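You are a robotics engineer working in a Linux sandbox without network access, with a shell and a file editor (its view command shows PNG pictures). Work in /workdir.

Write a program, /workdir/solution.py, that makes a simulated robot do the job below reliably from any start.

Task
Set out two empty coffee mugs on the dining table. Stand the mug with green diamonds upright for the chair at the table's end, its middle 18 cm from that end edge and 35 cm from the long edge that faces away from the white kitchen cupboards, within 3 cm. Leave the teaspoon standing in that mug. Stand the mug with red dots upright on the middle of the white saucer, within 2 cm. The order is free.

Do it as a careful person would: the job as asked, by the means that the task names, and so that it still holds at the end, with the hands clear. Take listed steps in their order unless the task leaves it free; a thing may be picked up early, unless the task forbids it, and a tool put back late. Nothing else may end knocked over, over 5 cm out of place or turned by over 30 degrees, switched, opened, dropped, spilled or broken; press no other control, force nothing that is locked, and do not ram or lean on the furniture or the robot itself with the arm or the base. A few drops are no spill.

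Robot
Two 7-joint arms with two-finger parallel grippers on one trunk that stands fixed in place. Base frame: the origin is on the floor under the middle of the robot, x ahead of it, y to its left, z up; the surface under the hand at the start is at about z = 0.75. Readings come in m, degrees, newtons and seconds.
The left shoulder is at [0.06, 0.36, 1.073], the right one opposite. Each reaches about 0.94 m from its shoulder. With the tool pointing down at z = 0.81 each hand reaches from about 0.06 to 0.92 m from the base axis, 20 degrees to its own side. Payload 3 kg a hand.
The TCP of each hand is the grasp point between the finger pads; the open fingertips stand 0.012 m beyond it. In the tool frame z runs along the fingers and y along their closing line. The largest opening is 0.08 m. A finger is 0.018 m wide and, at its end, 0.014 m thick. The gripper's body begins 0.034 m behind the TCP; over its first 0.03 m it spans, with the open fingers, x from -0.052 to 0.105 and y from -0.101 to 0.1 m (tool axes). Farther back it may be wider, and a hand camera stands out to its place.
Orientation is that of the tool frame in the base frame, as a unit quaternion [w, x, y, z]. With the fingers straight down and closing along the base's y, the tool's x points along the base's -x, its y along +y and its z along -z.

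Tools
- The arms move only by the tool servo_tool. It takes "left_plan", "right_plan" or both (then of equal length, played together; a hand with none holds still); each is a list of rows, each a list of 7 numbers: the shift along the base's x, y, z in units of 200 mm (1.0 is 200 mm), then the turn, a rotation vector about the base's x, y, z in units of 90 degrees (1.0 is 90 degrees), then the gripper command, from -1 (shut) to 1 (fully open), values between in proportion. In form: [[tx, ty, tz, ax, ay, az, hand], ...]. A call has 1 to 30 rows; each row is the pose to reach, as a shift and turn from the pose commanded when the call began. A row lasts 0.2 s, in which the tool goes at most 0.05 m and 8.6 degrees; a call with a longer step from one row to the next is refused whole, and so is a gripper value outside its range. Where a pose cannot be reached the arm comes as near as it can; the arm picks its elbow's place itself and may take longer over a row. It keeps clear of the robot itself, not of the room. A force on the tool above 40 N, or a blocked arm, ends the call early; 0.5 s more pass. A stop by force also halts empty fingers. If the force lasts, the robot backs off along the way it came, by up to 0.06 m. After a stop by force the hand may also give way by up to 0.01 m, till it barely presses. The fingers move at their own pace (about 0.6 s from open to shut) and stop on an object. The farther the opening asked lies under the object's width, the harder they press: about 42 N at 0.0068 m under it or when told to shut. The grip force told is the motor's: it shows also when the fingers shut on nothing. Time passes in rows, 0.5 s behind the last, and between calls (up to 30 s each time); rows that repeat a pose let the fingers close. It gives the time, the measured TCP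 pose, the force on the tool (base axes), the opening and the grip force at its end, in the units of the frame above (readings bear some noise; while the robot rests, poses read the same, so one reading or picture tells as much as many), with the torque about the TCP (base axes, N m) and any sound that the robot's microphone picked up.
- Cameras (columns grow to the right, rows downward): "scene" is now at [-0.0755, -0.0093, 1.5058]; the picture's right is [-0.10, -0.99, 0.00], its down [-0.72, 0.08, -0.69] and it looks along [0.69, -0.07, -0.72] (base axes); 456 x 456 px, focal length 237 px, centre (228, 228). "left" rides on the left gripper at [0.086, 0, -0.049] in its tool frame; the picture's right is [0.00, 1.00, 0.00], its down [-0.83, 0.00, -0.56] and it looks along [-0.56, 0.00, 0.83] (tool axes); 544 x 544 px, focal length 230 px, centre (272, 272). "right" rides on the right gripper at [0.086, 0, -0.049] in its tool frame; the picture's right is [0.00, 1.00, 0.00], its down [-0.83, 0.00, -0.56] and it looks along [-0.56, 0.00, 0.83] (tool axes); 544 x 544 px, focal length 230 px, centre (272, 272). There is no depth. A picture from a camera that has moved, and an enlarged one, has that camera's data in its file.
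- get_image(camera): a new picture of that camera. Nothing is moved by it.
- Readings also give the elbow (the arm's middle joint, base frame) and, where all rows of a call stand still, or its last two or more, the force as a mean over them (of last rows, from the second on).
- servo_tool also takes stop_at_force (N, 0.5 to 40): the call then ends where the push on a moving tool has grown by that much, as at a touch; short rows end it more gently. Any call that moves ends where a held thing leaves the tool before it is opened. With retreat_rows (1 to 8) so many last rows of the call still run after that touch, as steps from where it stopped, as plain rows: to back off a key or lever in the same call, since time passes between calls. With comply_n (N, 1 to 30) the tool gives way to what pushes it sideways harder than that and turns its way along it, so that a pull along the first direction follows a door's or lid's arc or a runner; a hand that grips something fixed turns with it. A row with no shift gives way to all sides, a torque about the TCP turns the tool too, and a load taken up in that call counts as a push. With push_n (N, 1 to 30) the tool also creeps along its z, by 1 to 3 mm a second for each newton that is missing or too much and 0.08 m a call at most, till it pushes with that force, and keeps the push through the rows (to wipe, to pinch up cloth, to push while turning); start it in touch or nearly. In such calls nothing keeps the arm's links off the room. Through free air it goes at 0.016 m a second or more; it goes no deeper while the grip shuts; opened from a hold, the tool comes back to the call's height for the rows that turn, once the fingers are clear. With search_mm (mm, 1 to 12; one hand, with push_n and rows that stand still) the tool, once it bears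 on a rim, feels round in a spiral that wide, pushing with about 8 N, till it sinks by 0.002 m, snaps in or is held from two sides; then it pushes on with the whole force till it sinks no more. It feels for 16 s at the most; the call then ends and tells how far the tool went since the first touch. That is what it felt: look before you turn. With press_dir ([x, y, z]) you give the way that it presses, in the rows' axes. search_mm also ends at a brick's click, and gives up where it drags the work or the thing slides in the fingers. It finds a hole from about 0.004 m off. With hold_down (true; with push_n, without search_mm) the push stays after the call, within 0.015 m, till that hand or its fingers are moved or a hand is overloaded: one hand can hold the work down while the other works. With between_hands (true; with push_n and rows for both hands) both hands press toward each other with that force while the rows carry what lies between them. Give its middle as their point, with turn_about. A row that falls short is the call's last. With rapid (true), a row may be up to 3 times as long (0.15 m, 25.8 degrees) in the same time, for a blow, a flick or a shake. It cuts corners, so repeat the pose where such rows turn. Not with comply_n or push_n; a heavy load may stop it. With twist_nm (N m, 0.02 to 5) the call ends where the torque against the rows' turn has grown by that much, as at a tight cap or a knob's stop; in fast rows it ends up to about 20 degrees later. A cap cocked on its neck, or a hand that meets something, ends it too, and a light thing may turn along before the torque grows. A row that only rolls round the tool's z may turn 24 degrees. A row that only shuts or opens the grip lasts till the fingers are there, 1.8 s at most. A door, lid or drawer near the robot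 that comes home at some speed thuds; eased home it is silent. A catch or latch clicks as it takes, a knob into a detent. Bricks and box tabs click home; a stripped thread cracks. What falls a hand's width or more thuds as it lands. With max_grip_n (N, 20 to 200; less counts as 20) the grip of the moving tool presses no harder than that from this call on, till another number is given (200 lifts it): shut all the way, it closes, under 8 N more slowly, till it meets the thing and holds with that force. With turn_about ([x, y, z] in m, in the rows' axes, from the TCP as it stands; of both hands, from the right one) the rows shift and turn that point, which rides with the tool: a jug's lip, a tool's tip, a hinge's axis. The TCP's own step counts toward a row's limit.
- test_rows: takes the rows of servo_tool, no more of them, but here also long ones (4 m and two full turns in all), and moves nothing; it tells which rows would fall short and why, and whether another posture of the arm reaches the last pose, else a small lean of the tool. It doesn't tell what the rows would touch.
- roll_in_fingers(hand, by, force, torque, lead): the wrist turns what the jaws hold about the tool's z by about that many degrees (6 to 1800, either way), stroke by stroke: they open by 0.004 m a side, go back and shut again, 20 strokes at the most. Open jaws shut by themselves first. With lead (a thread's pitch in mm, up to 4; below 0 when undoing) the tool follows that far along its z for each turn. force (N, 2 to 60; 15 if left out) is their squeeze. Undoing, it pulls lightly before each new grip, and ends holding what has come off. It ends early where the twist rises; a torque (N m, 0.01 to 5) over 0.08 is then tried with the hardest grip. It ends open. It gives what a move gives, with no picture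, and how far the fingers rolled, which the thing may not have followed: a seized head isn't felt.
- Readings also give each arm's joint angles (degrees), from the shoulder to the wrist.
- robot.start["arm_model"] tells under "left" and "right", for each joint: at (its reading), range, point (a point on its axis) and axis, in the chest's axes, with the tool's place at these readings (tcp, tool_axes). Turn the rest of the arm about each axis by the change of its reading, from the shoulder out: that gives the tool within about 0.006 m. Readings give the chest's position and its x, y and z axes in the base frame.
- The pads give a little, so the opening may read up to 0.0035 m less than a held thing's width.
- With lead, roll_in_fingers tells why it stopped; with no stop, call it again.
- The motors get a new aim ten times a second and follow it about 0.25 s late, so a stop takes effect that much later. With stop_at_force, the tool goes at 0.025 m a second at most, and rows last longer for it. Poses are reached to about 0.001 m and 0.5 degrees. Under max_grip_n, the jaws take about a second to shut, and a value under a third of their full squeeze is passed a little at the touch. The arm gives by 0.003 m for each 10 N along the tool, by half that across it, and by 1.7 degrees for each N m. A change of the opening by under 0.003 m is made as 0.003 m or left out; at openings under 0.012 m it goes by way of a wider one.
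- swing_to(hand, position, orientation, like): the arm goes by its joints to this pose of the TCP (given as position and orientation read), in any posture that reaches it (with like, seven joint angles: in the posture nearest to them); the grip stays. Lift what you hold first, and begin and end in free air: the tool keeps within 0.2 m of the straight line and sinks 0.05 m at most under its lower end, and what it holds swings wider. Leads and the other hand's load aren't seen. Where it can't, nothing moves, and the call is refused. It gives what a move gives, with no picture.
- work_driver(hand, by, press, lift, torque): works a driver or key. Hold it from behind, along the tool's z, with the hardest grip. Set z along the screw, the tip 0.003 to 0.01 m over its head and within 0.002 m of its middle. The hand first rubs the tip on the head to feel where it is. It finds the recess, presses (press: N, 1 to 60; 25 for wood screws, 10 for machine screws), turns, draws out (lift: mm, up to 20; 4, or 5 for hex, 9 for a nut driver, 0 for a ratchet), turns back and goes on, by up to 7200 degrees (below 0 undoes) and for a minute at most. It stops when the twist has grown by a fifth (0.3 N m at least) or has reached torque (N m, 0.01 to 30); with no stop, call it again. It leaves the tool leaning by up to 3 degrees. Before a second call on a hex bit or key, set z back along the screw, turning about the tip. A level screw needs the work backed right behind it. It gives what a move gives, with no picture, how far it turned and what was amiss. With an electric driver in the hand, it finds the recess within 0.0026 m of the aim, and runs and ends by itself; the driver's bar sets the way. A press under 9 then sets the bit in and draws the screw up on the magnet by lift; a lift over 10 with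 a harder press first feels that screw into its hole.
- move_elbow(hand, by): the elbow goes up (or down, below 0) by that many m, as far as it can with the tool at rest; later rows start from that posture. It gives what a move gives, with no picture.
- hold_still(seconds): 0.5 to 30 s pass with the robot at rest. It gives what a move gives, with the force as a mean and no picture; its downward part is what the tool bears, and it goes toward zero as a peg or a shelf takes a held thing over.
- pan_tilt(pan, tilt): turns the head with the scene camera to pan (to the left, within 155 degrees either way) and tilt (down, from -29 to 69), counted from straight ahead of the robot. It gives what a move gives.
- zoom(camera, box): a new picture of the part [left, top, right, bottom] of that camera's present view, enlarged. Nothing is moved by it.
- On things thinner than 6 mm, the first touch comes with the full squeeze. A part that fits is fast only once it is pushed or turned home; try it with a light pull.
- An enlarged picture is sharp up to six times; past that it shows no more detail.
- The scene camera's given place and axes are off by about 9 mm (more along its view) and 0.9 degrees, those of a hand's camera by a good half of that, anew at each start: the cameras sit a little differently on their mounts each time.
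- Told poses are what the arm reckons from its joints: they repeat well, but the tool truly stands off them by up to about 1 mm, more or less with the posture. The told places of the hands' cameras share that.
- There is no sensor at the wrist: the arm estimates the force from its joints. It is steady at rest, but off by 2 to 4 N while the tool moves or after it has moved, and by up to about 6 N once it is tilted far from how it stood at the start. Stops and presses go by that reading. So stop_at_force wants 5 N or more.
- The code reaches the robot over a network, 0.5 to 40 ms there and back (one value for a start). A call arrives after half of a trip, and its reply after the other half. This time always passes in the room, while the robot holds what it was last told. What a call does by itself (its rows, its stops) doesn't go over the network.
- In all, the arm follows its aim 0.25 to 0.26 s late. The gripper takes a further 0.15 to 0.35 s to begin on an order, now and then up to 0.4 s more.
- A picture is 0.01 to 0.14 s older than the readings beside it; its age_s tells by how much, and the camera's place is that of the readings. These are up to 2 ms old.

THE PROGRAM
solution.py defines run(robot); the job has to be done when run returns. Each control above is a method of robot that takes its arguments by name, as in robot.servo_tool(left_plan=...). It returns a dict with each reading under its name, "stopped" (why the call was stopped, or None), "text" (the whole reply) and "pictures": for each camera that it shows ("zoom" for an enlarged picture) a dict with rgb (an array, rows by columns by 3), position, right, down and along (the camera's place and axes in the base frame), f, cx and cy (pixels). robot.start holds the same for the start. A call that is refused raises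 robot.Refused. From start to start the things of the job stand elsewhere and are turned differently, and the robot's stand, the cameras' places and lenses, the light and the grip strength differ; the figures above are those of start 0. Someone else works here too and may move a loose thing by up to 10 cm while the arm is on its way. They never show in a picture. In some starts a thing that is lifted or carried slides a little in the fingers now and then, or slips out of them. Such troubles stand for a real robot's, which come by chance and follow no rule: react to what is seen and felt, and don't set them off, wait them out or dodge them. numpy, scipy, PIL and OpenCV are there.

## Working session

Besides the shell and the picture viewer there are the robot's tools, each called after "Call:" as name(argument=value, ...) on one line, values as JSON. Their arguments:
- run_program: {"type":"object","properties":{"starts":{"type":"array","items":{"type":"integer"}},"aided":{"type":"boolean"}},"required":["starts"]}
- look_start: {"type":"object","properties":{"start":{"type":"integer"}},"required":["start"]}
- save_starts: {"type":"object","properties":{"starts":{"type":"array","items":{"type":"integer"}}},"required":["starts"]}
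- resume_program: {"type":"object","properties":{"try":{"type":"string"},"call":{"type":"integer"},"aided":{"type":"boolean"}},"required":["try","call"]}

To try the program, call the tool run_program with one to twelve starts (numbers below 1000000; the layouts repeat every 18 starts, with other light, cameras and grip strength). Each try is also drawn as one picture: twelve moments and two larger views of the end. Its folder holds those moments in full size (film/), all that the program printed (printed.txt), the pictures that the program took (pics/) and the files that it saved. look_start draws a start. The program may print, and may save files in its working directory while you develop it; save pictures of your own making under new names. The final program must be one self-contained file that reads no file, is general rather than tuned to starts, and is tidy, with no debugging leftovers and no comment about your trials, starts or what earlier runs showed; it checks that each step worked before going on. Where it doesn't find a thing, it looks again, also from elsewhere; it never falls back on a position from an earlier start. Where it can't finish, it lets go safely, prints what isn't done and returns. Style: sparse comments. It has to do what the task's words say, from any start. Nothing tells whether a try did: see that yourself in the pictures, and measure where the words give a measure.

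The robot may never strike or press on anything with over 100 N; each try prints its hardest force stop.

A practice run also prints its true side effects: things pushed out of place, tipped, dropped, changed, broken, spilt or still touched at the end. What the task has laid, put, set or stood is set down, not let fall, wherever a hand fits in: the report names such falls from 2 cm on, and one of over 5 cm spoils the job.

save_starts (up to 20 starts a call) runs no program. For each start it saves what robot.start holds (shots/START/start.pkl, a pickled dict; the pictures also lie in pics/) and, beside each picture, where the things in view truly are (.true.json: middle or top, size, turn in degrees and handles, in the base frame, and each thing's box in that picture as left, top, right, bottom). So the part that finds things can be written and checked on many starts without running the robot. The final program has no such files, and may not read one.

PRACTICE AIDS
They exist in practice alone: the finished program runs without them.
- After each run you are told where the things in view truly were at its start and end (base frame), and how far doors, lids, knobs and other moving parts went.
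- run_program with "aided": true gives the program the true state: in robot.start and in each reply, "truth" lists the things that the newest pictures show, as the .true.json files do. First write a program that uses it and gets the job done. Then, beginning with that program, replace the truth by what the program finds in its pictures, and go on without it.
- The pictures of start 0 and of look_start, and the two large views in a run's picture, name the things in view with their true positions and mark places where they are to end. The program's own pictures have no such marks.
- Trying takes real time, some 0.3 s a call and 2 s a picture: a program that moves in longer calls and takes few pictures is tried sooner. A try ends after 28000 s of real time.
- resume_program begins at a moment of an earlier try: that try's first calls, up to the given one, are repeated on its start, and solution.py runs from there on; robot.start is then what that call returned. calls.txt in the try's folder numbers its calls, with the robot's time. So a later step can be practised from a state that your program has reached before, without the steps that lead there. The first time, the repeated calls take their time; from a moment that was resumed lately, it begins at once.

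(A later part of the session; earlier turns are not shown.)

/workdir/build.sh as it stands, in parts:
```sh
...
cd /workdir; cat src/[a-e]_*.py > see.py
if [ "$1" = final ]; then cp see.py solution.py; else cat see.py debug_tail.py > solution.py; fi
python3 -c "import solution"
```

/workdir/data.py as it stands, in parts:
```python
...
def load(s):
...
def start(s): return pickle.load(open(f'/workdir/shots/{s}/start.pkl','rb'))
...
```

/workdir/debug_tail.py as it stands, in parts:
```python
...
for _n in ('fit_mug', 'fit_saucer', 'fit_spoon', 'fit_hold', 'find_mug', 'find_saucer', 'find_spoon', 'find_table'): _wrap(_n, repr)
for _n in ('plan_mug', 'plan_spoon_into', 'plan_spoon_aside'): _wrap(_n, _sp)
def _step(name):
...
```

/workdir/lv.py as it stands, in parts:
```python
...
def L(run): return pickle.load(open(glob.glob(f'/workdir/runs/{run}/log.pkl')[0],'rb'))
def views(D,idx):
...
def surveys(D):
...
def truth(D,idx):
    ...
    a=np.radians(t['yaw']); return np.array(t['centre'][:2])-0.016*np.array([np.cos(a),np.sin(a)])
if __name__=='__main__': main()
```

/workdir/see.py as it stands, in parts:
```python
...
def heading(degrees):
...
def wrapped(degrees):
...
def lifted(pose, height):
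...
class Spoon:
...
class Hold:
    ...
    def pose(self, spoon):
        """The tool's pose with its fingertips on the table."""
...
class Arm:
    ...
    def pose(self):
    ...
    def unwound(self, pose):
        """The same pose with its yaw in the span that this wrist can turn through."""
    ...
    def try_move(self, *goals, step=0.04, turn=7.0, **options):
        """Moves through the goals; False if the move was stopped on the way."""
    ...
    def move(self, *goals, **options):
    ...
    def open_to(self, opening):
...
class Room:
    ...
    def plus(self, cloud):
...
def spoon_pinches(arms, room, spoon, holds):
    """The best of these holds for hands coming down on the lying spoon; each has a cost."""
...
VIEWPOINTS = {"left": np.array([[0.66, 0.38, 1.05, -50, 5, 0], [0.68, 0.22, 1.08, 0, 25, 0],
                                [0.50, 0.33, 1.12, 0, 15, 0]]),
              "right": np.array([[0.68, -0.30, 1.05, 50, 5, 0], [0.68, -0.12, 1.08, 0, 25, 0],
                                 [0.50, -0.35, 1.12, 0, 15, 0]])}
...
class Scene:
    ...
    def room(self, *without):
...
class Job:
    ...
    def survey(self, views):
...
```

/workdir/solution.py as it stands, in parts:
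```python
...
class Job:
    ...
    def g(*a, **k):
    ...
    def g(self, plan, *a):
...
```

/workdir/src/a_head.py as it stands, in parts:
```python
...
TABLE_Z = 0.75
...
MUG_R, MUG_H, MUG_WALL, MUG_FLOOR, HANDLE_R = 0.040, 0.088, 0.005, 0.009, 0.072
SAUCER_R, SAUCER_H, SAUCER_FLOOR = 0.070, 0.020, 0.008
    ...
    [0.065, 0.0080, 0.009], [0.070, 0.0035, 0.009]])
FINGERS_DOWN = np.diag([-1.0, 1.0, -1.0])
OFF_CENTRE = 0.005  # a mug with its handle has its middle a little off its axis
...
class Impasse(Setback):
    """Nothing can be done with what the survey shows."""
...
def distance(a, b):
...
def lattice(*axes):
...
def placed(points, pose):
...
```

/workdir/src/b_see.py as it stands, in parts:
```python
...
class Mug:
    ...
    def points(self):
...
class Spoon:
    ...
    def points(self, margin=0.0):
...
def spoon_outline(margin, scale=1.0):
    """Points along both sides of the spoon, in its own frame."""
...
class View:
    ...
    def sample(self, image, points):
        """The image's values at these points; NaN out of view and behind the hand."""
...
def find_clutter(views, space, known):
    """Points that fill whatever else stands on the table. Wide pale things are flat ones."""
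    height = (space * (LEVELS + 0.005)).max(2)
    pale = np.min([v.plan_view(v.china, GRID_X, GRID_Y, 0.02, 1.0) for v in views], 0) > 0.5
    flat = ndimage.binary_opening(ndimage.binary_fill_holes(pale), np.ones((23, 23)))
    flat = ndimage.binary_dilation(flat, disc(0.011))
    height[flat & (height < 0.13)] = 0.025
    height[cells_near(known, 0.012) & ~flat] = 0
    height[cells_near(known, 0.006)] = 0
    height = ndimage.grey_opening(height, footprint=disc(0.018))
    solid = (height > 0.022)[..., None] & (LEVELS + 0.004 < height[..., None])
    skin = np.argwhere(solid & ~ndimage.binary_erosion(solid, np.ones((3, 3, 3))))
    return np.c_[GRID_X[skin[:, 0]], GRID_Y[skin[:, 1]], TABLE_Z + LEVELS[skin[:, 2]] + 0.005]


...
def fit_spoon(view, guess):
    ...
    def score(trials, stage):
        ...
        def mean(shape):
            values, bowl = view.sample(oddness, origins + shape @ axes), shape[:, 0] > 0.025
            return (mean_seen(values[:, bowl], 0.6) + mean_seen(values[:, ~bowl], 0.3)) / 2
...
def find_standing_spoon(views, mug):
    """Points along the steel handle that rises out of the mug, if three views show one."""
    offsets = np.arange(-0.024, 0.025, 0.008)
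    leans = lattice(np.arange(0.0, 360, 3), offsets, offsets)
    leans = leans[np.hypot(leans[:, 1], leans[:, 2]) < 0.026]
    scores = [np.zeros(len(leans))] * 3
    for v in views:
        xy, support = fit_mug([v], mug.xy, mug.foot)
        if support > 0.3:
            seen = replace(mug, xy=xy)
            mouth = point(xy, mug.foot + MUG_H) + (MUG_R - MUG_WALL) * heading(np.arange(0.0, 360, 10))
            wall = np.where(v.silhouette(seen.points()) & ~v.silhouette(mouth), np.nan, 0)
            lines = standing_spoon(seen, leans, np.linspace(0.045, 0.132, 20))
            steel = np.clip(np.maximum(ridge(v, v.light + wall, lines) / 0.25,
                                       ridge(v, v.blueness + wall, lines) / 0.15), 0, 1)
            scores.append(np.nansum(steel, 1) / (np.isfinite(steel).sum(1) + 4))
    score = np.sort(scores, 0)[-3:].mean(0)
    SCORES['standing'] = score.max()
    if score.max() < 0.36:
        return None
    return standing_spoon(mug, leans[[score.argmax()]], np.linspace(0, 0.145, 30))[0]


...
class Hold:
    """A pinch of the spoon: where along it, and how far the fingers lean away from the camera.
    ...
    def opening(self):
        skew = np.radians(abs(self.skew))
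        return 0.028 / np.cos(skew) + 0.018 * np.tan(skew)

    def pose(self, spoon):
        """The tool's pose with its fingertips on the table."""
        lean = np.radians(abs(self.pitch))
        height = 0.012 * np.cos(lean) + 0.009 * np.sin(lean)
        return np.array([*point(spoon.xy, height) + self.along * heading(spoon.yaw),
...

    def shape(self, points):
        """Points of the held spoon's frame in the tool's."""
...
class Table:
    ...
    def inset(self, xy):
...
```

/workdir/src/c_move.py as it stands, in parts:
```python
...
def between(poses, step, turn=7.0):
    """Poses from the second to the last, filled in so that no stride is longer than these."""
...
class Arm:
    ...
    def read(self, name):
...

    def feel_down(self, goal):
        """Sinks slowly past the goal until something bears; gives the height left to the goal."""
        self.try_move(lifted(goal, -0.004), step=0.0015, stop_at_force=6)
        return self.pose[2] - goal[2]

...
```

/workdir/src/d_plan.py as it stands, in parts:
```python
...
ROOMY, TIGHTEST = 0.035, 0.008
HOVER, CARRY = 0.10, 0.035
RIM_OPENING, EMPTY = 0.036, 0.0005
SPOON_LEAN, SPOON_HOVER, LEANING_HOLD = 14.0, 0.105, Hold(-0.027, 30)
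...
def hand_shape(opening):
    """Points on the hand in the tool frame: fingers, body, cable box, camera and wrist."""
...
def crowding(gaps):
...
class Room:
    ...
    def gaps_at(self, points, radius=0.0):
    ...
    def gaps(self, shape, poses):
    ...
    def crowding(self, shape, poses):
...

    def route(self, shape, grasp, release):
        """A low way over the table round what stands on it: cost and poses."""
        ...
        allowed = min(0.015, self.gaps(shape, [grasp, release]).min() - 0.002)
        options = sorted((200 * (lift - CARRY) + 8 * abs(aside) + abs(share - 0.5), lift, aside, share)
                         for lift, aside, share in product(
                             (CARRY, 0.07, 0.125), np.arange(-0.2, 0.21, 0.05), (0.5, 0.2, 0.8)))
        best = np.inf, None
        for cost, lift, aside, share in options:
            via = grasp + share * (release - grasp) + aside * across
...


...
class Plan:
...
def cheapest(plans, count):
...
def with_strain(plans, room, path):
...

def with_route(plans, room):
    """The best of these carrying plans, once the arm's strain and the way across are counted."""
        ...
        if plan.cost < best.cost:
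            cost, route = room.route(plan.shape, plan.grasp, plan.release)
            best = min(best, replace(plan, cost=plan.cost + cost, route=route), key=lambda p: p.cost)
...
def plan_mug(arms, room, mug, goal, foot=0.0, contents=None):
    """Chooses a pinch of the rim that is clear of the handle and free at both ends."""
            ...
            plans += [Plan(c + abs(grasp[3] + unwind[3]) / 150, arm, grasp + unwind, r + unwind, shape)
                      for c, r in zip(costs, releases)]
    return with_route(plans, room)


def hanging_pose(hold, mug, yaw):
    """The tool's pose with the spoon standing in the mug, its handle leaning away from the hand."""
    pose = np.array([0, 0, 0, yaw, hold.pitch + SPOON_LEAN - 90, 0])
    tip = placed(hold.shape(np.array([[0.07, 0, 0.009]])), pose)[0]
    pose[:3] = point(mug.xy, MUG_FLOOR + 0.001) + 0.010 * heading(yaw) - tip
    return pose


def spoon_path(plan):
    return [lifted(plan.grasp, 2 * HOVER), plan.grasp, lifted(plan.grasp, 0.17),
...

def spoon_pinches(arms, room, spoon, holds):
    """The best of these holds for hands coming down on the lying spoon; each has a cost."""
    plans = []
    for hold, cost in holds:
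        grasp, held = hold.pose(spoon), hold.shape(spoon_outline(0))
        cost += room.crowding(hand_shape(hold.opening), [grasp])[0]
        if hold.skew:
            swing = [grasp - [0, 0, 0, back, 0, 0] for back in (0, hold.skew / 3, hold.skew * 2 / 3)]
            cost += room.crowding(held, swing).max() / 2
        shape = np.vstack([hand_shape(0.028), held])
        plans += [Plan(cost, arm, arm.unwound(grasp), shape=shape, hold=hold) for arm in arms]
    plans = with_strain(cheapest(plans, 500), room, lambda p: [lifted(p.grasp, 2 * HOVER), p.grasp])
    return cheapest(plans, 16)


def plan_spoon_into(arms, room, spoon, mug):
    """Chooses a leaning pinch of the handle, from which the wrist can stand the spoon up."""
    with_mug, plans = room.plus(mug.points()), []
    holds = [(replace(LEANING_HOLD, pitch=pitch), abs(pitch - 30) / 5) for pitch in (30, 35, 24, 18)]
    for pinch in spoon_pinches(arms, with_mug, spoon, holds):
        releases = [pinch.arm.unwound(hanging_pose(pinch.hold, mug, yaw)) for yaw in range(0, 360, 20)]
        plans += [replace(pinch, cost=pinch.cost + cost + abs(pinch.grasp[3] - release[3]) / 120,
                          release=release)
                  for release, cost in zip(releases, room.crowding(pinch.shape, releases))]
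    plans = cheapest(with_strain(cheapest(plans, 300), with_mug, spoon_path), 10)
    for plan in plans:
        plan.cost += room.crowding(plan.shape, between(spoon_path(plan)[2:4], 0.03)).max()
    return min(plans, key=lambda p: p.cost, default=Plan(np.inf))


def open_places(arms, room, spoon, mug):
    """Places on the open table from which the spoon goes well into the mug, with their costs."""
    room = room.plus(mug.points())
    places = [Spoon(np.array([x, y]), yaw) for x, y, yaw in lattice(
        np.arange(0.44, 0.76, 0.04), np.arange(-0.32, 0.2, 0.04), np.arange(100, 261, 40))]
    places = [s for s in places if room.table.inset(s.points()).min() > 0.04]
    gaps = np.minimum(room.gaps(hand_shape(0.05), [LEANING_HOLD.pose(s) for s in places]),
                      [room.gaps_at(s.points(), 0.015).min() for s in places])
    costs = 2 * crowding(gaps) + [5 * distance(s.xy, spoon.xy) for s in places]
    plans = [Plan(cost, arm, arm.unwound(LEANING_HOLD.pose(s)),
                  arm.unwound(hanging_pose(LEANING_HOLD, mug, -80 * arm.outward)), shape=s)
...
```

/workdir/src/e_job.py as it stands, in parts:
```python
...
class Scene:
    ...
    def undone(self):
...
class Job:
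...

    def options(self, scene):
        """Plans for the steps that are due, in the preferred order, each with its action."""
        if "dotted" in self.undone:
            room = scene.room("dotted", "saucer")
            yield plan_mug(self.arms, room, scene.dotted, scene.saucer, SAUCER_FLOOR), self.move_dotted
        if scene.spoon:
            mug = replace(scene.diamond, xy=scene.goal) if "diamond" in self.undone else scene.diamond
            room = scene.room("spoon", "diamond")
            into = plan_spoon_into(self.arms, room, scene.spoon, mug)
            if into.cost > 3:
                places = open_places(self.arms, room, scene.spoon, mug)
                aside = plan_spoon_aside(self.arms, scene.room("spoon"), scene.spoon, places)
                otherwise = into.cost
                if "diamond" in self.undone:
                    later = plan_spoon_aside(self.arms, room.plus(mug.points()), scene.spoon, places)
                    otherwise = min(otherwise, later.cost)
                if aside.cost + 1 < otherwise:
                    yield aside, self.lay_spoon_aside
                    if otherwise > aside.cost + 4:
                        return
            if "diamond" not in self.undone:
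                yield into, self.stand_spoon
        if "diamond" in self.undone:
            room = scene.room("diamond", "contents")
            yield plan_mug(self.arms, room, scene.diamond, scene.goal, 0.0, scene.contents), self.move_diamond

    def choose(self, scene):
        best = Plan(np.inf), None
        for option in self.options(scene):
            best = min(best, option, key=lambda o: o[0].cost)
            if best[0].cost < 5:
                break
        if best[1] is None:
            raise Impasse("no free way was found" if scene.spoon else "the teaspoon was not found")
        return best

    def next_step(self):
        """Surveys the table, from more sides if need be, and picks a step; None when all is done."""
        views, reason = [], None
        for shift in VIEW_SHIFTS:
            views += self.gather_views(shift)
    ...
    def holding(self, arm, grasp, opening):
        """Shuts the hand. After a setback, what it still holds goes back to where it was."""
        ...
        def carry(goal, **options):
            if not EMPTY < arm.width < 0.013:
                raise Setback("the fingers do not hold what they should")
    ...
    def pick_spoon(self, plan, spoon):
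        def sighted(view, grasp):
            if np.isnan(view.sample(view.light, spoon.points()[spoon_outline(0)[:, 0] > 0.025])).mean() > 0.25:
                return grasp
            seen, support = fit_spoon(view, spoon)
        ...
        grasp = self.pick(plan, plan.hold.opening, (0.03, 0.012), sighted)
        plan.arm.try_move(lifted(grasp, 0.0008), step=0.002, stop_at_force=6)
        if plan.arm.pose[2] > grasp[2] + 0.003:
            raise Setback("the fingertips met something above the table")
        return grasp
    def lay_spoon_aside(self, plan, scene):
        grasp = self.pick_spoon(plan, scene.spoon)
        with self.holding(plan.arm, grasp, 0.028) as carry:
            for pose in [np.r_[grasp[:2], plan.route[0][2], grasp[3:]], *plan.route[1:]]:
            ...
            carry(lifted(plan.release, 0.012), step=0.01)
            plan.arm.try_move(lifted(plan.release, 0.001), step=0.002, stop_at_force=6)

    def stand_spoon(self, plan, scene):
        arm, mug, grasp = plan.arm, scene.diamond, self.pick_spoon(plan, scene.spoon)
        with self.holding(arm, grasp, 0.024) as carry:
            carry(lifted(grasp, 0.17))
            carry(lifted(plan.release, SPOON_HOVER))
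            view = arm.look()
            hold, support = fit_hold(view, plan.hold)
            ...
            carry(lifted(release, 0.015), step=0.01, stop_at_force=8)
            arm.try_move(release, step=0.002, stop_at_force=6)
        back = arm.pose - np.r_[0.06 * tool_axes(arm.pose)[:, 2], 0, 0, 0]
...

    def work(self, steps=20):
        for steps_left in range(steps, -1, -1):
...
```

View /workdir/runs/015_start72/film.png

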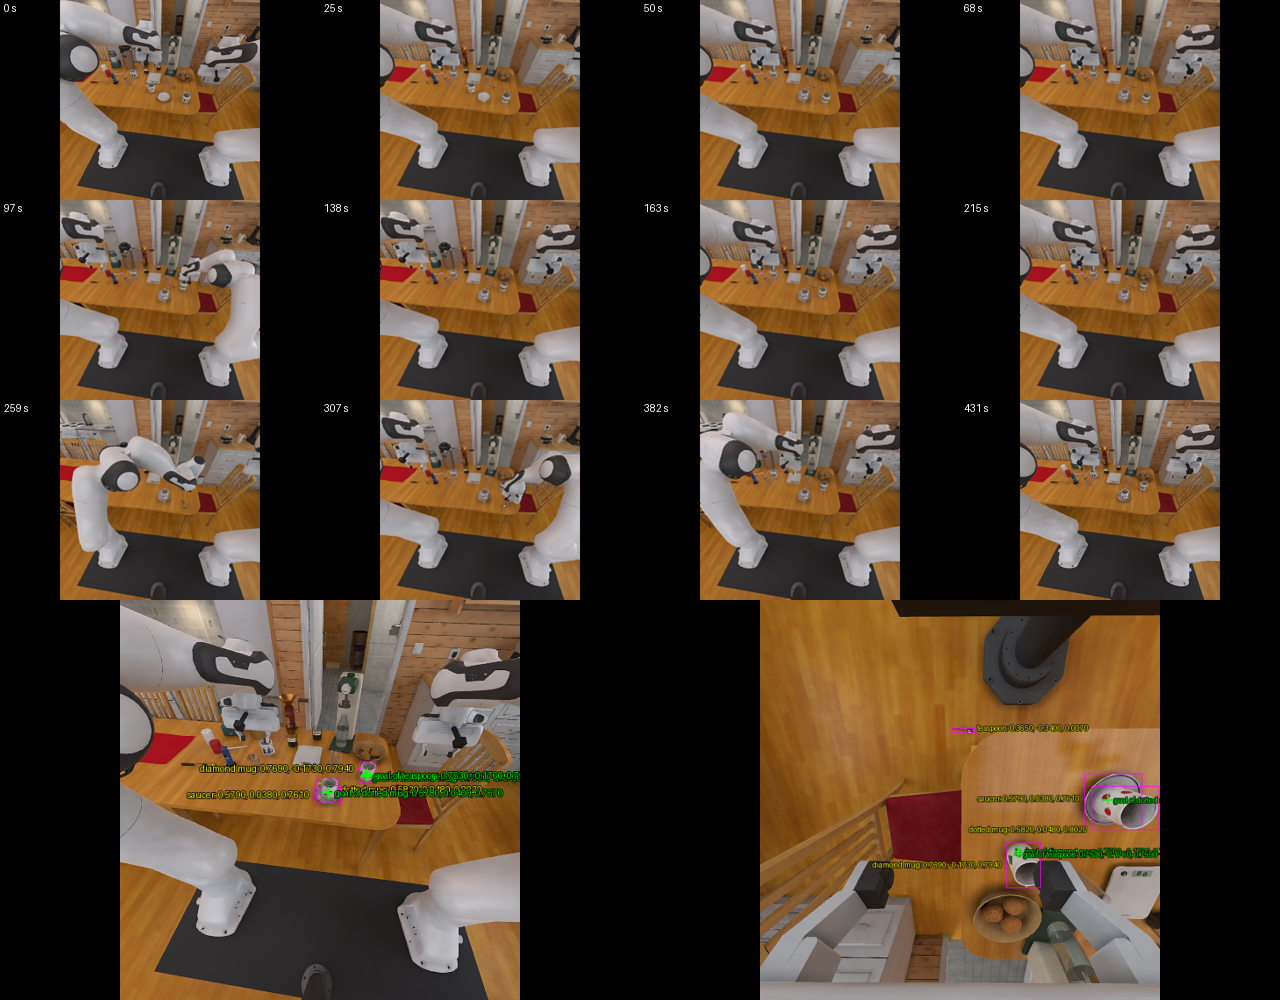

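```bash
cd /workdir && cat > t_scenes.py <<'E'
import sys,time,os
from lv import *; from see import *
from multiprocessing import Pool
def one(f):
    r=f.split('/')[-2]; D=L(r); out={}
    for k,idx in enumerate(surveys(D)):
        T=truth(D,idx)
        if 'dotted mug' not in T or T['dotted mug']['centre'][2]<0.8: continue
        job=Job.__new__(Job); job.table=None
        try: sc=job.survey(views(D,idx))
        except Impasse as e: print(r,k,e); continue
        if sc.spoon: out[r,k]=sc
        if len(out)==2 or not sc.spoon: break
    return out
if __name__=='__main__':
    with Pool(2) as p: R=p.map(one,sorted(glob.glob(f'/workdir/runs/{sys.argv[1]}/log.pkl')),1)
    pickle.dump({k:v for r in R for k,v in r.items()},open('/tmp/scenes.pkl','wb'))
E
time python3 t_scenes.py '01[0-245]*'; cat > t_gaps.py <<'E'
import sys,time,pickle; from data import *; from see import *
np.set_printoptions(precision=2,suppress=True,linewidth=200)
class R: pass
def arms_of(s):
    r=R(); r.start=start(s%18); return [Arm(r,'left'),Arm(r,'right')]
S=pickle.load(open('/tmp/scenes.pkl','rb'))
def num(k): return int(k[0].split('start')[1])
if __name__=='__main__':
  seen=set()
  for k in sorted(S,key=lambda k:num(k)%18):
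    if k[0] in seen: continue
    seen.add(k[0]); sc=S[k]; arms=arms_of(num(k)); room=sc.room('spoon','diamond'); o=''
    for rm in(sc.room('spoon'),room.plus(replace(sc.diamond,xy=sc.goal).points()),room):
        for alongs in((-.04,-.025,-.012,.005),(.047,)):
            holds=[(Hold(a,p,f),abs(p)/25) for a,p,f in product(alongs,(0,-12,-22,15,30),(False,True))]
            P=spoon_pinches(arms,rm,sc.spoon,holds)
            o+=f" {P[0].cost:4.1f}" if P else '  inf'
        o+=' |'
    print(f'{num(k)%18:2} {num(k):2}',o, P and (P[0].arm.side,P[0].hold.pitch,P[0].hold.flip))
E
python3 t_gaps.py
```

```text
 0  0   inf  1.9 |  inf  inf |  inf  1.9 | ('right', 30, True)
 0 18   inf  1.2 |  inf  inf |  inf  1.2 | ('right', 30, True)
 0 18   inf  1.2 |  inf  inf |  inf  1.2 | ('right', 30, True)
 0 36   inf  1.4 |  inf  inf |  inf  1.4 | ('right', 30, True)
 0 72   inf  1.2 |  inf  inf |  inf  1.2 | ('right', 30, True)
 1  1   0.0  0.6 |  0.0  0.6 |  0.0  0.6 | ('left', 15, False)
 2  2   0.0  1.0 |  0.0  1.0 |  0.0  1.0 | ('left', 15, False)
 3  3   3.2  inf |  7.2  inf |  0.8  inf | []
 3 21   3.1  inf |  6.8  inf |  0.5  inf | []
 3 39   inf  inf |  inf  inf |  0.9  inf | []
 4  4   3.0  inf |  inf  inf |  3.0  inf | []
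 4 58   3.5  inf |  7.2  inf |  3.5  inf | []
 5  5   0.1  2.7 |  0.1  3.3 |  0.1  1.9 | ('right', 30, True)
 6  6   0.8  5.8 |  0.8  5.8 |  0.8  5.8 | ('right', 30, False)
 7  7   1.1  2.5 |  1.1  2.5 |  1.1  2.5 | ('left', 0, True)
 8  8   inf  2.3 |  0.0  0.0 |  0.0  0.0 | ('right', 0, True)
 9  9   inf  inf |  inf  inf |  2.6  inf | []
 9 27   inf  inf |  inf  inf |  2.1  inf | []
 9 27   inf  inf |  inf  inf |  2.0  inf | []
 9 45   inf  inf |  inf  inf |  4.4  inf | []
 9 63   inf  inf |  inf  inf |  5.6  inf | []
 9 81   inf  inf |  inf  inf |  1.9  inf | []
10 10   5.7  7.7 |  5.7  inf |  5.7  7.7 | ('right', 30, True)
11 11   0.2  inf |  5.1  0.0 |  0.0  0.0 | ('left', 0, True)
12 12   6.2  2.0 |  6.2  2.0 |  6.2  2.0 | ('left', -12, False)
13 13   7.2  inf |  7.2  inf |  7.2  inf | []
13 31   7.3  inf |  7.3  inf |  7.3  inf | []
13 31   7.0  inf |  7.0  inf |  7.0  inf | []
13 49   7.9  inf |  7.9  inf |  7.9  inf | []
14 14   0.0  0.0 |  0.0  0.0 |  0.0  0.0 | ('left', 0, False)
15 15   0.5  0.0 |  0.5  0.0 |  0.5  0.0 | ('right', 0, False)
16 16   3.1  5.4 |  3.8  5.4 |  3.1  5.4 | ('left', 30, True)
17 17   0.0  0.4 |  0.0  0.4 |  0.0  0.4 | ('left', 0, False)
real	3m48.875s
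user	7m6.223s
sys	0m10.355s
```

```bash
cd /workdir && cp see.py solution.py && cat >> solution.py <<'E'

def run(robot):
    np.set_printoptions(precision=3, suppress=True, linewidth=200)
    arm = Arm(robot, "right"); left=Arm(robot,"left"); left.try_move(VIEWPOINTS["left"][-1]+[0,.2,0,0,0,0])
    def truth():
        r = robot.get_image(camera="right")
        t = [x for x in r["truth"] if x["name"] == "teaspoon"][0]
        return Spoon(np.array(t["centre"][:2]), t["yaw"]), t
    arm.move(np.array([0.66, 0.0, 1.0, 0, 0, 0]))
    for along, pitch, skew, off in [(0.047,0,0,0),(0.047,30,0,.003),(0.047,-20,0,-.003),(0.047,0,20,0),(0.047,-15,-40,0),(0.047,15,40,0),(0.047,0,60,0),(0.005,0,0,.003),(0.005,30,8,0),(-0.012,-12,-8,0),(-0.04,-20,0,0.002),(-0.04,0,8,0)]:
        sp, t = truth()
        h = Hold(along, pitch, True, skew); g = arm.unwound(h.pose(sp)); g[:3] += off*heading(sp.yaw+90)
        arm.grip = (0.06 if along>0.02 else 0.028)/0.04-1
        arm.move(lifted(g, 0.1), lifted(g, 0.012)); arm.try_move(lifted(g, 0.0008), step=0.002, stop_at_force=6)
        arm.open_to(0.0); w0=arm.width
        goal=Spoon(np.array([0.68,0.02]),-30.0); r=arm.unwound(replace(h,skew=0).pose(goal))
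        ok=arm.try_move(lifted(g,0.015),step=0.005) and arm.try_move(lifted(r,0.015),step=0.02,turn=6); w1=arm.width
        arm.try_move(lifted(r,0.001),step=0.002,stop_at_force=6); arm.open_to(0.05 if along>0.02 else 0.028)
        arm.try_move(lifted(arm.pose, 0.12), step=0.02)
        s2, t2 = truth()
        print(along,pitch,skew,off,'w',w0,w1,ok,'err',s2.xy-goal.xy,wrapped(s2.yaw-goal.yaw),'tilt',t['tilt'],t2['tilt'])
E
```

```text
(no output)
```

Call:
run_program(starts=[2], aided=true)

```text
start 2: the program crashed; ended at 19 s after 14 calls; force stops 0; side effects: none; picture: runs/016_start2/film.png
truly, at the start (base frame, m): diamond mug middle [0.525, -0.129, 0.794], turned 0.0 degrees; east half dining table top top [0.96, 0.35, 0.75], turned -90.0 degrees; teaspoon middle [0.67, 0.029, 0.757], turned -46.0 degrees; dotted mug middle [0.687, 0.243, 0.794], turned 90.0 degrees; saucer middle [0.478, 0.092, 0.761], turned 41.0 degrees; kitchen scale tare button middle [0.814, 0.145, 0.769], slid to -0.0 (shut 0.0, open 0.002); drinking glass middle [0.75, 0.5, 0.795], turned -90.0 degrees
truly, at the end (base frame, m): diamond mug middle [0.525, -0.129, 0.794], turned 0.0 degrees; east half dining table top top [0.96, 0.35, 0.75], turned -90.0 degrees; teaspoon middle [0.681, 0.02, 0.757], turned -31.0 degrees; dotted mug middle [0.687, 0.243, 0.794], turned 90.0 degrees; saucer middle [0.478, 0.092, 0.761], turned 41.0 degrees; drinking glass middle [0.85, 0.02, 0.795], turned -90.0 degrees; kitchen scale tare button middle [0.814, 0.145, 0.769], slid to -0.0 (shut 0.0, open 0.002); kitchen scale middle [0.9, 0.2, 0.759], turned -90.0 degrees; cardamom bun middle [0.939, -0.177, 0.775]; soda bottle middle [1.056, -0.012, 0.873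], turned -100.0 degrees; bun basket middle [0.98, -0.2, 0.774], turned -90.0 degrees; cardamom bun middle [1.019, -0.178, 0.775]; cardamom bun middle [0.978, -0.244, 0.774]; soda maker head middle [1.044, -0.009, 1.047], slid to 0.0002 (shut 0.0, open 0.052); candle lighter gas slider middle [0.729, 0.669, 0.842], slid to 0.0 (shut 0.0, open 0.012); drinking glass middle [0.75, 0.5, 0.795], turned -90.0 degrees
truly, parts that move: kitchen scale tare button slides from 0 (shut) to 2 (open) mm: -0 at the start, -0 to -0 on the way, -0 at the end; candle lighter gas slider slides from 0 (shut) to 12 (open) mm: 0 at the start, 0 to 0 on the way, 0 at the end; soda maker head slides from 0 (shut) to 52 (open) mm: 0.2 at the start, 0.2 to 0.2 on the way, 0.2 at the end
0.047 0 0 0 w 0.0274 0.0274 True err [0.001 0.   ] -1.0 tilt 0 0
Traceback (most recent call last):
  File "solution.py", line 1221, in run
    arm.move(lifted(g, 0.1), lifted(g, 0.012)); arm.try_move(lifted(g, 0.0008), step=0.002, stop_at_force=6)
    ~~~~~~~~^^^^^^^^^^^^^^^^^^^^^^^^^^^^^^^^^^
  File "solution.py", line 667, in move
    raise Setback(f"the {self.side} hand fell short of its goal")
<run_path>.Setback: the right hand fell short of its goal
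```

```bash
cd /workdir && sed -i 's/h = Hold(along, pitch, True, skew)/h = Hold(along, pitch, pitch<=0, skew)/; s/np.array(\[0.68,0.02\]),-30.0/np.array([0.66,0.02]),-30.0/; s/arm.move(lifted(g, 0.1), lifted(g, 0.012)); arm.try/arm.try_move(lifted(g, 0.15), lifted(g, 0.1), lifted(g, 0.012)); arm.try/' solution.py && python3 -c "import solution"
```

```text
(no output)
```

Call:
run_program(starts=[2], aided=true)

```text
start 2: the program ran to its end; ended at 189 s after 128 calls; force stops 0; side effects: none; picture: runs/017_start2/film.png
truly, at the start (base frame, m): diamond mug middle [0.525, -0.129, 0.794], turned 0.0 degrees; east half dining table top top [0.96, 0.35, 0.75], turned -90.0 degrees; teaspoon middle [0.67, 0.029, 0.757], turned -46.0 degrees; dotted mug middle [0.687, 0.243, 0.794], turned 90.0 degrees; saucer middle [0.478, 0.092, 0.761], turned 41.0 degrees; kitchen scale tare button middle [0.814, 0.145, 0.769], slid to -0.0 (shut 0.0, open 0.002); drinking glass middle [0.75, 0.5, 0.795], turned -90.0 degrees
truly, at the end (base frame, m): diamond mug middle [0.525, -0.129, 0.794], turned 0.0 degrees; east half dining table top top [0.96, 0.35, 0.75], turned -90.0 degrees; teaspoon middle [0.652, 0.01, 0.757], turned -47.0 degrees; dotted mug middle [0.687, 0.243, 0.794], turned 90.0 degrees; saucer middle [0.478, 0.092, 0.761], turned 41.0 degrees; kitchen scale tare button middle [0.814, 0.145, 0.769], slid to -0.0 (shut 0.0, open 0.002); drinking glass middle [0.85, 0.02, 0.795], turned -90.0 degrees; kitchen scale middle [0.9, 0.2, 0.759], turned -90.0 degrees; candle lighter gas slider middle [0.729, 0.669, 0.842], slid to 0.0 (shut 0.0, open 0.012); cardamom bun middle [0.939, -0.177, 0.775]; drinking glass middle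 [0.75, 0.5, 0.795], turned -90.0 degrees; candle lighter middle [0.767, 0.624, 0.817], turned -70.0 degrees; soda bottle middle [1.056, -0.012, 0.873], turned -100.0 degrees; bun basket middle [0.98, -0.2, 0.774], turned -90.0 degrees
truly, parts that move: kitchen scale tare button slides from 0 (shut) to 2 (open) mm: -0 at the start, -0 to -0 on the way, -0 at the end; candle lighter gas slider slides from 0 (shut) to 12 (open) mm: 0 at the start, 0 to 0 on the way, 0 at the end; soda maker head slides from 0 (shut) to 52 (open) mm: 0.2 at the start, 0.2 to 0.2 on the way, 0.2 at the end
0.047 0 0 0 w 0.0274 0.0274 True err [0.001 0.   ] 0.0 tilt 0 0
0.047 30 0 0.003 w 0.0275 0.0275 True err [-0.001 -0.001] 2.0 tilt 0 0
0.047 -20 0 -0.003 w 0.0277 0.0277 True err [0.001 0.001] -2.0 tilt 0 5
0.047 0 20 0 w 0.0284 0.0283 True err [0.006 0.009] -14.0 tilt 5 5
0.047 -15 -40 0 w 0.0277 0.0277 True err [ 0.001 -0.006] 6.0 tilt 5 5
0.047 15 40 0 w 0.0281 0.0279 True err [0.006 0.009] -11.0 tilt 5 0
0.047 0 60 0 w 0.0283 0.0283 True err [0.005 0.011] -14.0 tilt 0 5
0.005 0 0 0.003 w 0.0047 0.0047 True err [-0.002 -0.003] -2.0 tilt 5 18
0.005 30 8 0 w 0.0047 0.0047 True err [-0.002 -0.004] -3.0 tilt 18 18
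-0.012 -12 -8 0 w 0.0056 0.0056 True err [0.003 0.005] 3.0 tilt 18 13
-0.04 -20 0 0.002 w 0.007 0.007 True err [0.001 0.   ] -2.0 tilt 13 13
-0.04 0 8 0 w 0.0016 0.0016 True err [-0.008 -0.01 ] -17.0 tilt 13 13
```

```bash
cd /workdir && python3 - <<'E'
def sub(path, a, b):
    s=open(path).read(); assert s.count(a)==1, (path,a,s.count(a)); open(path,'w').write(s.replace(a,b))
def cut(path, a, b, new):
    s=open(path).read(); i=s.index(a); j=s.index(b,i) if b else len(s); open(path,'w').write(s[:i]+new+s[j:])
B,C,D,J='src/b_see.py','src/c_move.py','src/d_plan.py','src/e_job.py'
sub('src/a_head.py','FINGERS_DOWN =','NECK, BOWL, TIP = 0.025, 0.047, 0.07\nFINGERS_DOWN =')
cut(B,'''        skew = np.radians(abs(self.skew))''','''
    def pose(self, spoon)''','''        return 0.028 if self.along < NECK else 0.052 + abs(self.skew) / 6000
''')
s=open(B).read(); s=s.replace('[:, 0] > 0.025','[:, 0] > NECK'); open(B,'w').write(s)
sub(B,'''    height[flat & (height < 0.13)] = 0.025
''','''    patches, count = ndimage.label(flat)
    height[flat & (ndimage.median(height, patches, np.arange(count + 1))[patches] < 0.13)] = 0.025
''')
sub(B,'np.sort(scores, 0)[-3:].mean(0)','np.sort(scores, 0)[-2 - len(views) // 4:].mean(0)')
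sub(B,'if three views show one','if enough views show one')
sub(C,'''    def feel_down(self, goal):
        """Sinks slowly past the goal until something bears; gives the height left to the goal."""
        self.try_move(lifted(goal, -0.004), step=0.0015, stop_at_force=6)''','''    def feel_down(self, goal, past=0.004):
        """Sinks slowly past the goal until something bears; gives the height left to the goal."""
        self.try_move(lifted(goal, -past), step=0.0015, stop_at_force=6)''')

sub(D,'def route(self, shape, grasp, release):','def route(self, shape, grasp, release, lowest):')
cut(D,'        options = sorted((200','        best = np.inf, None','''        options = sorted(
            (100 * (lift - lowest) + 8 * abs(aside) + abs(share - 0.5), lift, aside, share)
            for lift, aside, share in product(
                (lowest, lowest + 0.035, 0.125), np.arange(-0.2, 0.21, 0.05), (0.5, 0.2, 0.8)))
''')
sub(D,'def with_route(plans, room):','def with_route(plans, room, lowest):')
sub(D,'room.route(plan.shape, plan.grasp, plan.release)','room.route(plan.shape, plan.grasp, plan.release, lowest)')
sub(D,'''                      for c, r in zip(costs, releases)]
    return with_route(plans, room)
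''','''                      for c, r in zip(costs, releases)]
    return with_route(plans, room, CARRY)


def plan_mug_away(arms, room, mug, other):
    """Parks the mug on a near spot where it leaves another plan free."""
    swept = placed(other.shape, between([other.grasp, *other.route], 0.03)).reshape(-1, 3)
    spots = lattice(np.arange(0.44, 0.8, 0.02), np.arange(-0.36, 0.36, 0.02), [TABLE_Z + 0.05])
    spots = spots[room.table.inset(spots) > 0.09]
    costs = crowding(room.plus(swept).gaps_at(spots, HANDLE_R + 0.01))
    costs += 8 * np.linalg.norm(spots[:, :2] - mug.xy, axis=1)
    return plan_mug(arms, room, mug, spots[costs.argmin(), :2]) if costs.min() < 8 else Plan(np.inf)
''')
sub(D,'np.array([[0.07, 0, 0.009]])','np.array([[TIP, 0, 0.009]])')
cut(D,'def spoon_path','def spoon_pinches','''def way_up(hold, grasp, release):
    """Rears the spoon up with its tip close over the table, then brings it above the mug."""
    poses = [grasp + [0, 0, 0.015 + (TIP - hold.along) * np.sin(np.radians(angle)), 0, -angle, 0]
             for angle in np.linspace(0, 90 - SPOON_LEAN, 4)[1:]]
    hover = lifted(release, SPOON_HOVER)
    return [*poses, lifted(poses[-1], hover[2] - poses[-1][2]), hover]


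def spoon_path(plan):
    return [lifted(plan.grasp, 2 * HOVER), plan.grasp,
            *way_up(plan.hold, plan.grasp, plan.release), plan.release]


def brink(table, spoon):
    """The cost of lifting the spoon where it could bounce off the table."""
    return 25 * max(0.2 - table.inset(spoon.xy), 0)


''')
cut(D,'def spoon_pinches',None,'''def spoon_pinches(arms, room, spoon, holds):
    """The best of these holds for hands coming down on the lying spoon; each has a cost."""
    plans = []
    for hold, cost in holds:
        grasp, held, hand = hold.pose(spoon), hold.shape(spoon_outline(0)), hand_shape(hold.opening)
        cost += room.crowding(hand, [grasp])[0]
        if hold.skew:
            swing = [grasp - [0, 0, 0, back, 0, 0] for back in (0, hold.skew / 3, hold.skew * 2 / 3)]
            cost += room.crowding(held, swing).max() / 2
        plans += [Plan(cost, arm, arm.unwound(grasp), shape=np.vstack([hand, held]), hold=hold)
                  for arm in arms]
    plans = with_strain(cheapest(plans, 500), room, lambda p: [lifted(p.grasp, 2 * HOVER), p.grasp])
    return cheapest(plans, 16)


def plan_spoon_into(arms, room, spoon, mug):
    """Chooses a leaning pinch of the handle, from which the wrist can stand the spoon up."""
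    with_mug, plans = room.plus(mug.points()), []
    holds = [(replace(LEANING_HOLD, pitch=pitch), abs(pitch - 30) / 5 + brink(room.table, spoon))
             for pitch in (30, 35, 24, 18)]
    for pinch in spoon_pinches(arms, with_mug, spoon, holds):
        releases = [pinch.arm.unwound(hanging_pose(pinch.hold, mug, yaw)) for yaw in range(0, 360, 20)]
        plans += [replace(pinch, cost=pinch.cost + cost + abs(pinch.grasp[3] - release[3]) / 120,
                          release=release)
                  for release, cost in zip(releases, room.crowding(pinch.shape, releases))]
    plans = cheapest(with_strain(cheapest(plans, 300), with_mug, spoon_path), 10)
    for plan in plans:
        path = spoon_path(plan)
        plan.cost += max(with_mug.crowding(plan.shape, between(path[2:-2], 0.03)).max(),
                         room.crowding(plan.shape, between(path[-3:-1], 0.03)).max())
    return min(plans, key=lambda p: p.cost, default=Plan(np.inf))


def open_places(arms, room, spoon, mug):
    """Places on the open table from which the spoon goes well into the mug, with their costs."""
    room, hand, plans = room.plus(mug.points()), hand_shape(0.05), []
    for x, y, yaw in lattice(np.arange(0.44, 0.78, 0.04), np.arange(-0.32, 0.26, 0.04),
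                             np.arange(100, 301, 40)):
        place = Spoon(np.array([x, y]), yaw)
        clear = room.gaps_at(place.points(), 0.015).min()
        if clear < TIGHTEST or room.table.inset(place.xy) < 0.09:
            continue
        grasp = LEANING_HOLD.pose(place)
        clear = min(clear, room.gaps(hand, [grasp, *way_up(LEANING_HOLD, grasp, grasp)[1:3]]).min())
        cost = 2 * crowding(clear) + brink(room.table, place) + 3 * distance(place.xy, spoon.xy)
        for arm in arms:
            release = hanging_pose(LEANING_HOLD, mug, -80 * arm.outward)
            plans.append(Plan(cost, arm, arm.unwound(grasp), release, place, LEANING_HOLD))
    plans = cheapest(with_strain(cheapest(plans, 500), room, spoon_path), 40)
    return [(plan.shape, plan.cost) for plan in plans]


def plan_spoon_aside(arms, room, spoon, places):
    """Chooses a free pinch of the spoon and a place to lay it. Only the bowl bears a skew well."""
    pinches = [(BOWL, skew, (skew / 45) ** 2) for skew in range(-60, 61, 15)]
    pinches += [(along, skew, 1 + abs(skew) / 3)
                for along, skew in product((0.003, -0.012, -0.025, -0.04), (0, -20, 20, -40, 40))]
    holds = [(Hold(along, pitch, flip, skew), cost + abs(pitch) / 25)
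             for (along, skew, cost), pitch, flip in product(
                 pinches, (0, -12, -22, 15, 30), (False, True))]
    plans = []
    for pinch, (place, cost) in product(spoon_pinches(arms, room, spoon, holds), places):
        release = pinch.arm.unwound(replace(pinch.hold, skew=0.0).pose(place))
        cost += room.crowding(pinch.shape, [release])[0] + abs(pinch.grasp[3] - release[3]) / 120
        plans.append(replace(pinch, cost=pinch.cost + cost, release=release))
    return with_route(plans, room, 0.018)
''')

cut(J,'    def options(self, scene):','    def next_step','''    def options(self, scene):
        """Ways to go on, the simpler ones first: each is its whole cost, a plan and its action."""
        arms, spoon, mug = self.arms, scene.spoon, scene.diamond
        if "dotted" in self.undone:
            plan = plan_mug(arms, scene.room("dotted", "saucer"), scene.dotted, scene.saucer, SAUCER_FLOOR)
            yield plan.cost, plan, self.move_dotted
        first = None
        if "diamond" in self.undone:
            first = plan_mug(arms, scene.room("diamond", "contents"), mug, scene.goal, 0.0, scene.contents)
            yield first.cost + (100 if spoon else 0), first, self.move_diamond
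            mug = replace(mug, xy=scene.goal)
        if not spoon:
            return

        def after_first(plan, action, extra):
            if first:
                return first.cost + plan.cost + extra, first, self.move_diamond
            return plan.cost + extra, plan, action
        room = scene.room("spoon", "diamond")
        yield after_first(plan_spoon_into(arms, room, spoon, mug), self.stand_spoon, 0)
        places = open_places(arms, room, spoon, mug)
        aside = plan_spoon_aside(arms, room.plus(mug.points()), spoon, places)
        yield after_first(aside, self.lay_spoon_aside, 1)
        if first:
            aside = plan_spoon_aside(arms, scene.room("spoon"), spoon, places)
            yield aside.cost + 1.5, aside, self.lay_spoon_aside
        aside = plan_spoon_aside(arms, room, spoon, places)
        if aside.arm:
            away = plan_mug_away(arms, scene.room("diamond"), scene.diamond, aside)
            yield away.cost + aside.cost + 4, away, self.move_diamond

    def choose(self, scene):
        least, step = np.inf, None
        for cost, *option in self.options(scene):
            if cost < least:
                least, step = cost, option
            if least < 4:
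                break
        if step is None:
            raise Impasse("no free way was found" if scene.spoon else "the teaspoon was not found")
        return step

''')
sub(J,'''            if not EMPTY < arm.width < 0.013:''','''            if not EMPTY < arm.width < opening - 0.015:''')
sub(J,'''            if np.isnan(view.sample(view.light, spoon.points()[spoon_outline(0)[:, 0] > 0.025])).mean() > 0.25:
''','''            bowl = spoon.points()[spoon_outline(0)[:, 0] > NECK]
            if np.isnan(view.sample(view.light, bowl)).mean() > 0.25:
''')
sub(J,'''        plan.arm.try_move(lifted(grasp, 0.0008), step=0.002, stop_at_force=6)
        if plan.arm.pose[2] > grasp[2] + 0.003:
''','''        if plan.arm.feel_down(grasp, -0.0008) > 0.003:
''')
sub(J,'self.holding(plan.arm, grasp, 0.028)','self.holding(plan.arm, grasp, plan.hold.opening)')
sub(J,'plan.arm.try_move(lifted(plan.release, 0.001), step=0.002, stop_at_force=6)','plan.arm.feel_down(plan.release, -0.001)')
sub(J,'''        with self.holding(arm, grasp, 0.024) as carry:
            carry(lifted(grasp, 0.17))
            carry(lifted(plan.release, SPOON_HOVER))
''','''        with self.holding(arm, grasp, 0.026) as carry:
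            for pose in way_up(plan.hold, grasp, plan.release):
                carry(pose)
''')
sub(J,'arm.try_move(release, step=0.002, stop_at_force=6)','arm.feel_down(release, 0.0)')
sub(J,'steps=20','steps=30')
sub('debug_tail.py',"'plan_spoon_into', 'plan_spoon_aside')","'plan_spoon_into', 'plan_spoon_aside', 'plan_mug_away')")
E
./build.sh && python3 t_scenes.py '01[0-245]*' && cat > t_opt.py <<'E'
from t_gaps import *
from multiprocessing import Pool
def sh(p): return '' if p.arm is None else f"{p.arm.side[0]} y{p.grasp[3]:.0f}>{p.release[3]:.0f} p{p.grasp[4]:.0f}"+(f" s{p.hold.along*1e3:.0f} k{p.hold.skew:.0f}" if p.hold else '')+(f" l{p.route[0][2]-p.grasp[2]:.3f}" if p.route else '')+f" to{p.release[:2]}"
def one(k):
    sc=S[k]; job=Job.__new__(Job); job.arms=arms_of(num(k)); job.undone=sc.undone(); t=time.time()
    O=[]
    for o in job.options(sc):
        O.append(o)
        if o[0]<4: break
    b=min(O,key=lambda o:o[0])
    return f"{num(k)%18:2} {num(k):2} {k[1]} {''.join(u[:2] for u in job.undone):6}"+' '.join(f'{o[0]:.0f}' for o in O)+f' -> {b[2].__name__[:7]} {sh(b[1])} {time.time()-t:.0f}s'
if __name__=='__main__':
    K=[k for k in sorted(S,key=lambda k:num(k)%18) if len(sys.argv)<2 or str(num(k)%18) in sys.argv[1:]]
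    with Pool(2) as p:
        for r in p.imap(one,K): print(r,flush=True)
E
python3 t_opt.py > /tmp/opt.txt 2>&1 &
```

```text
(no output)
```

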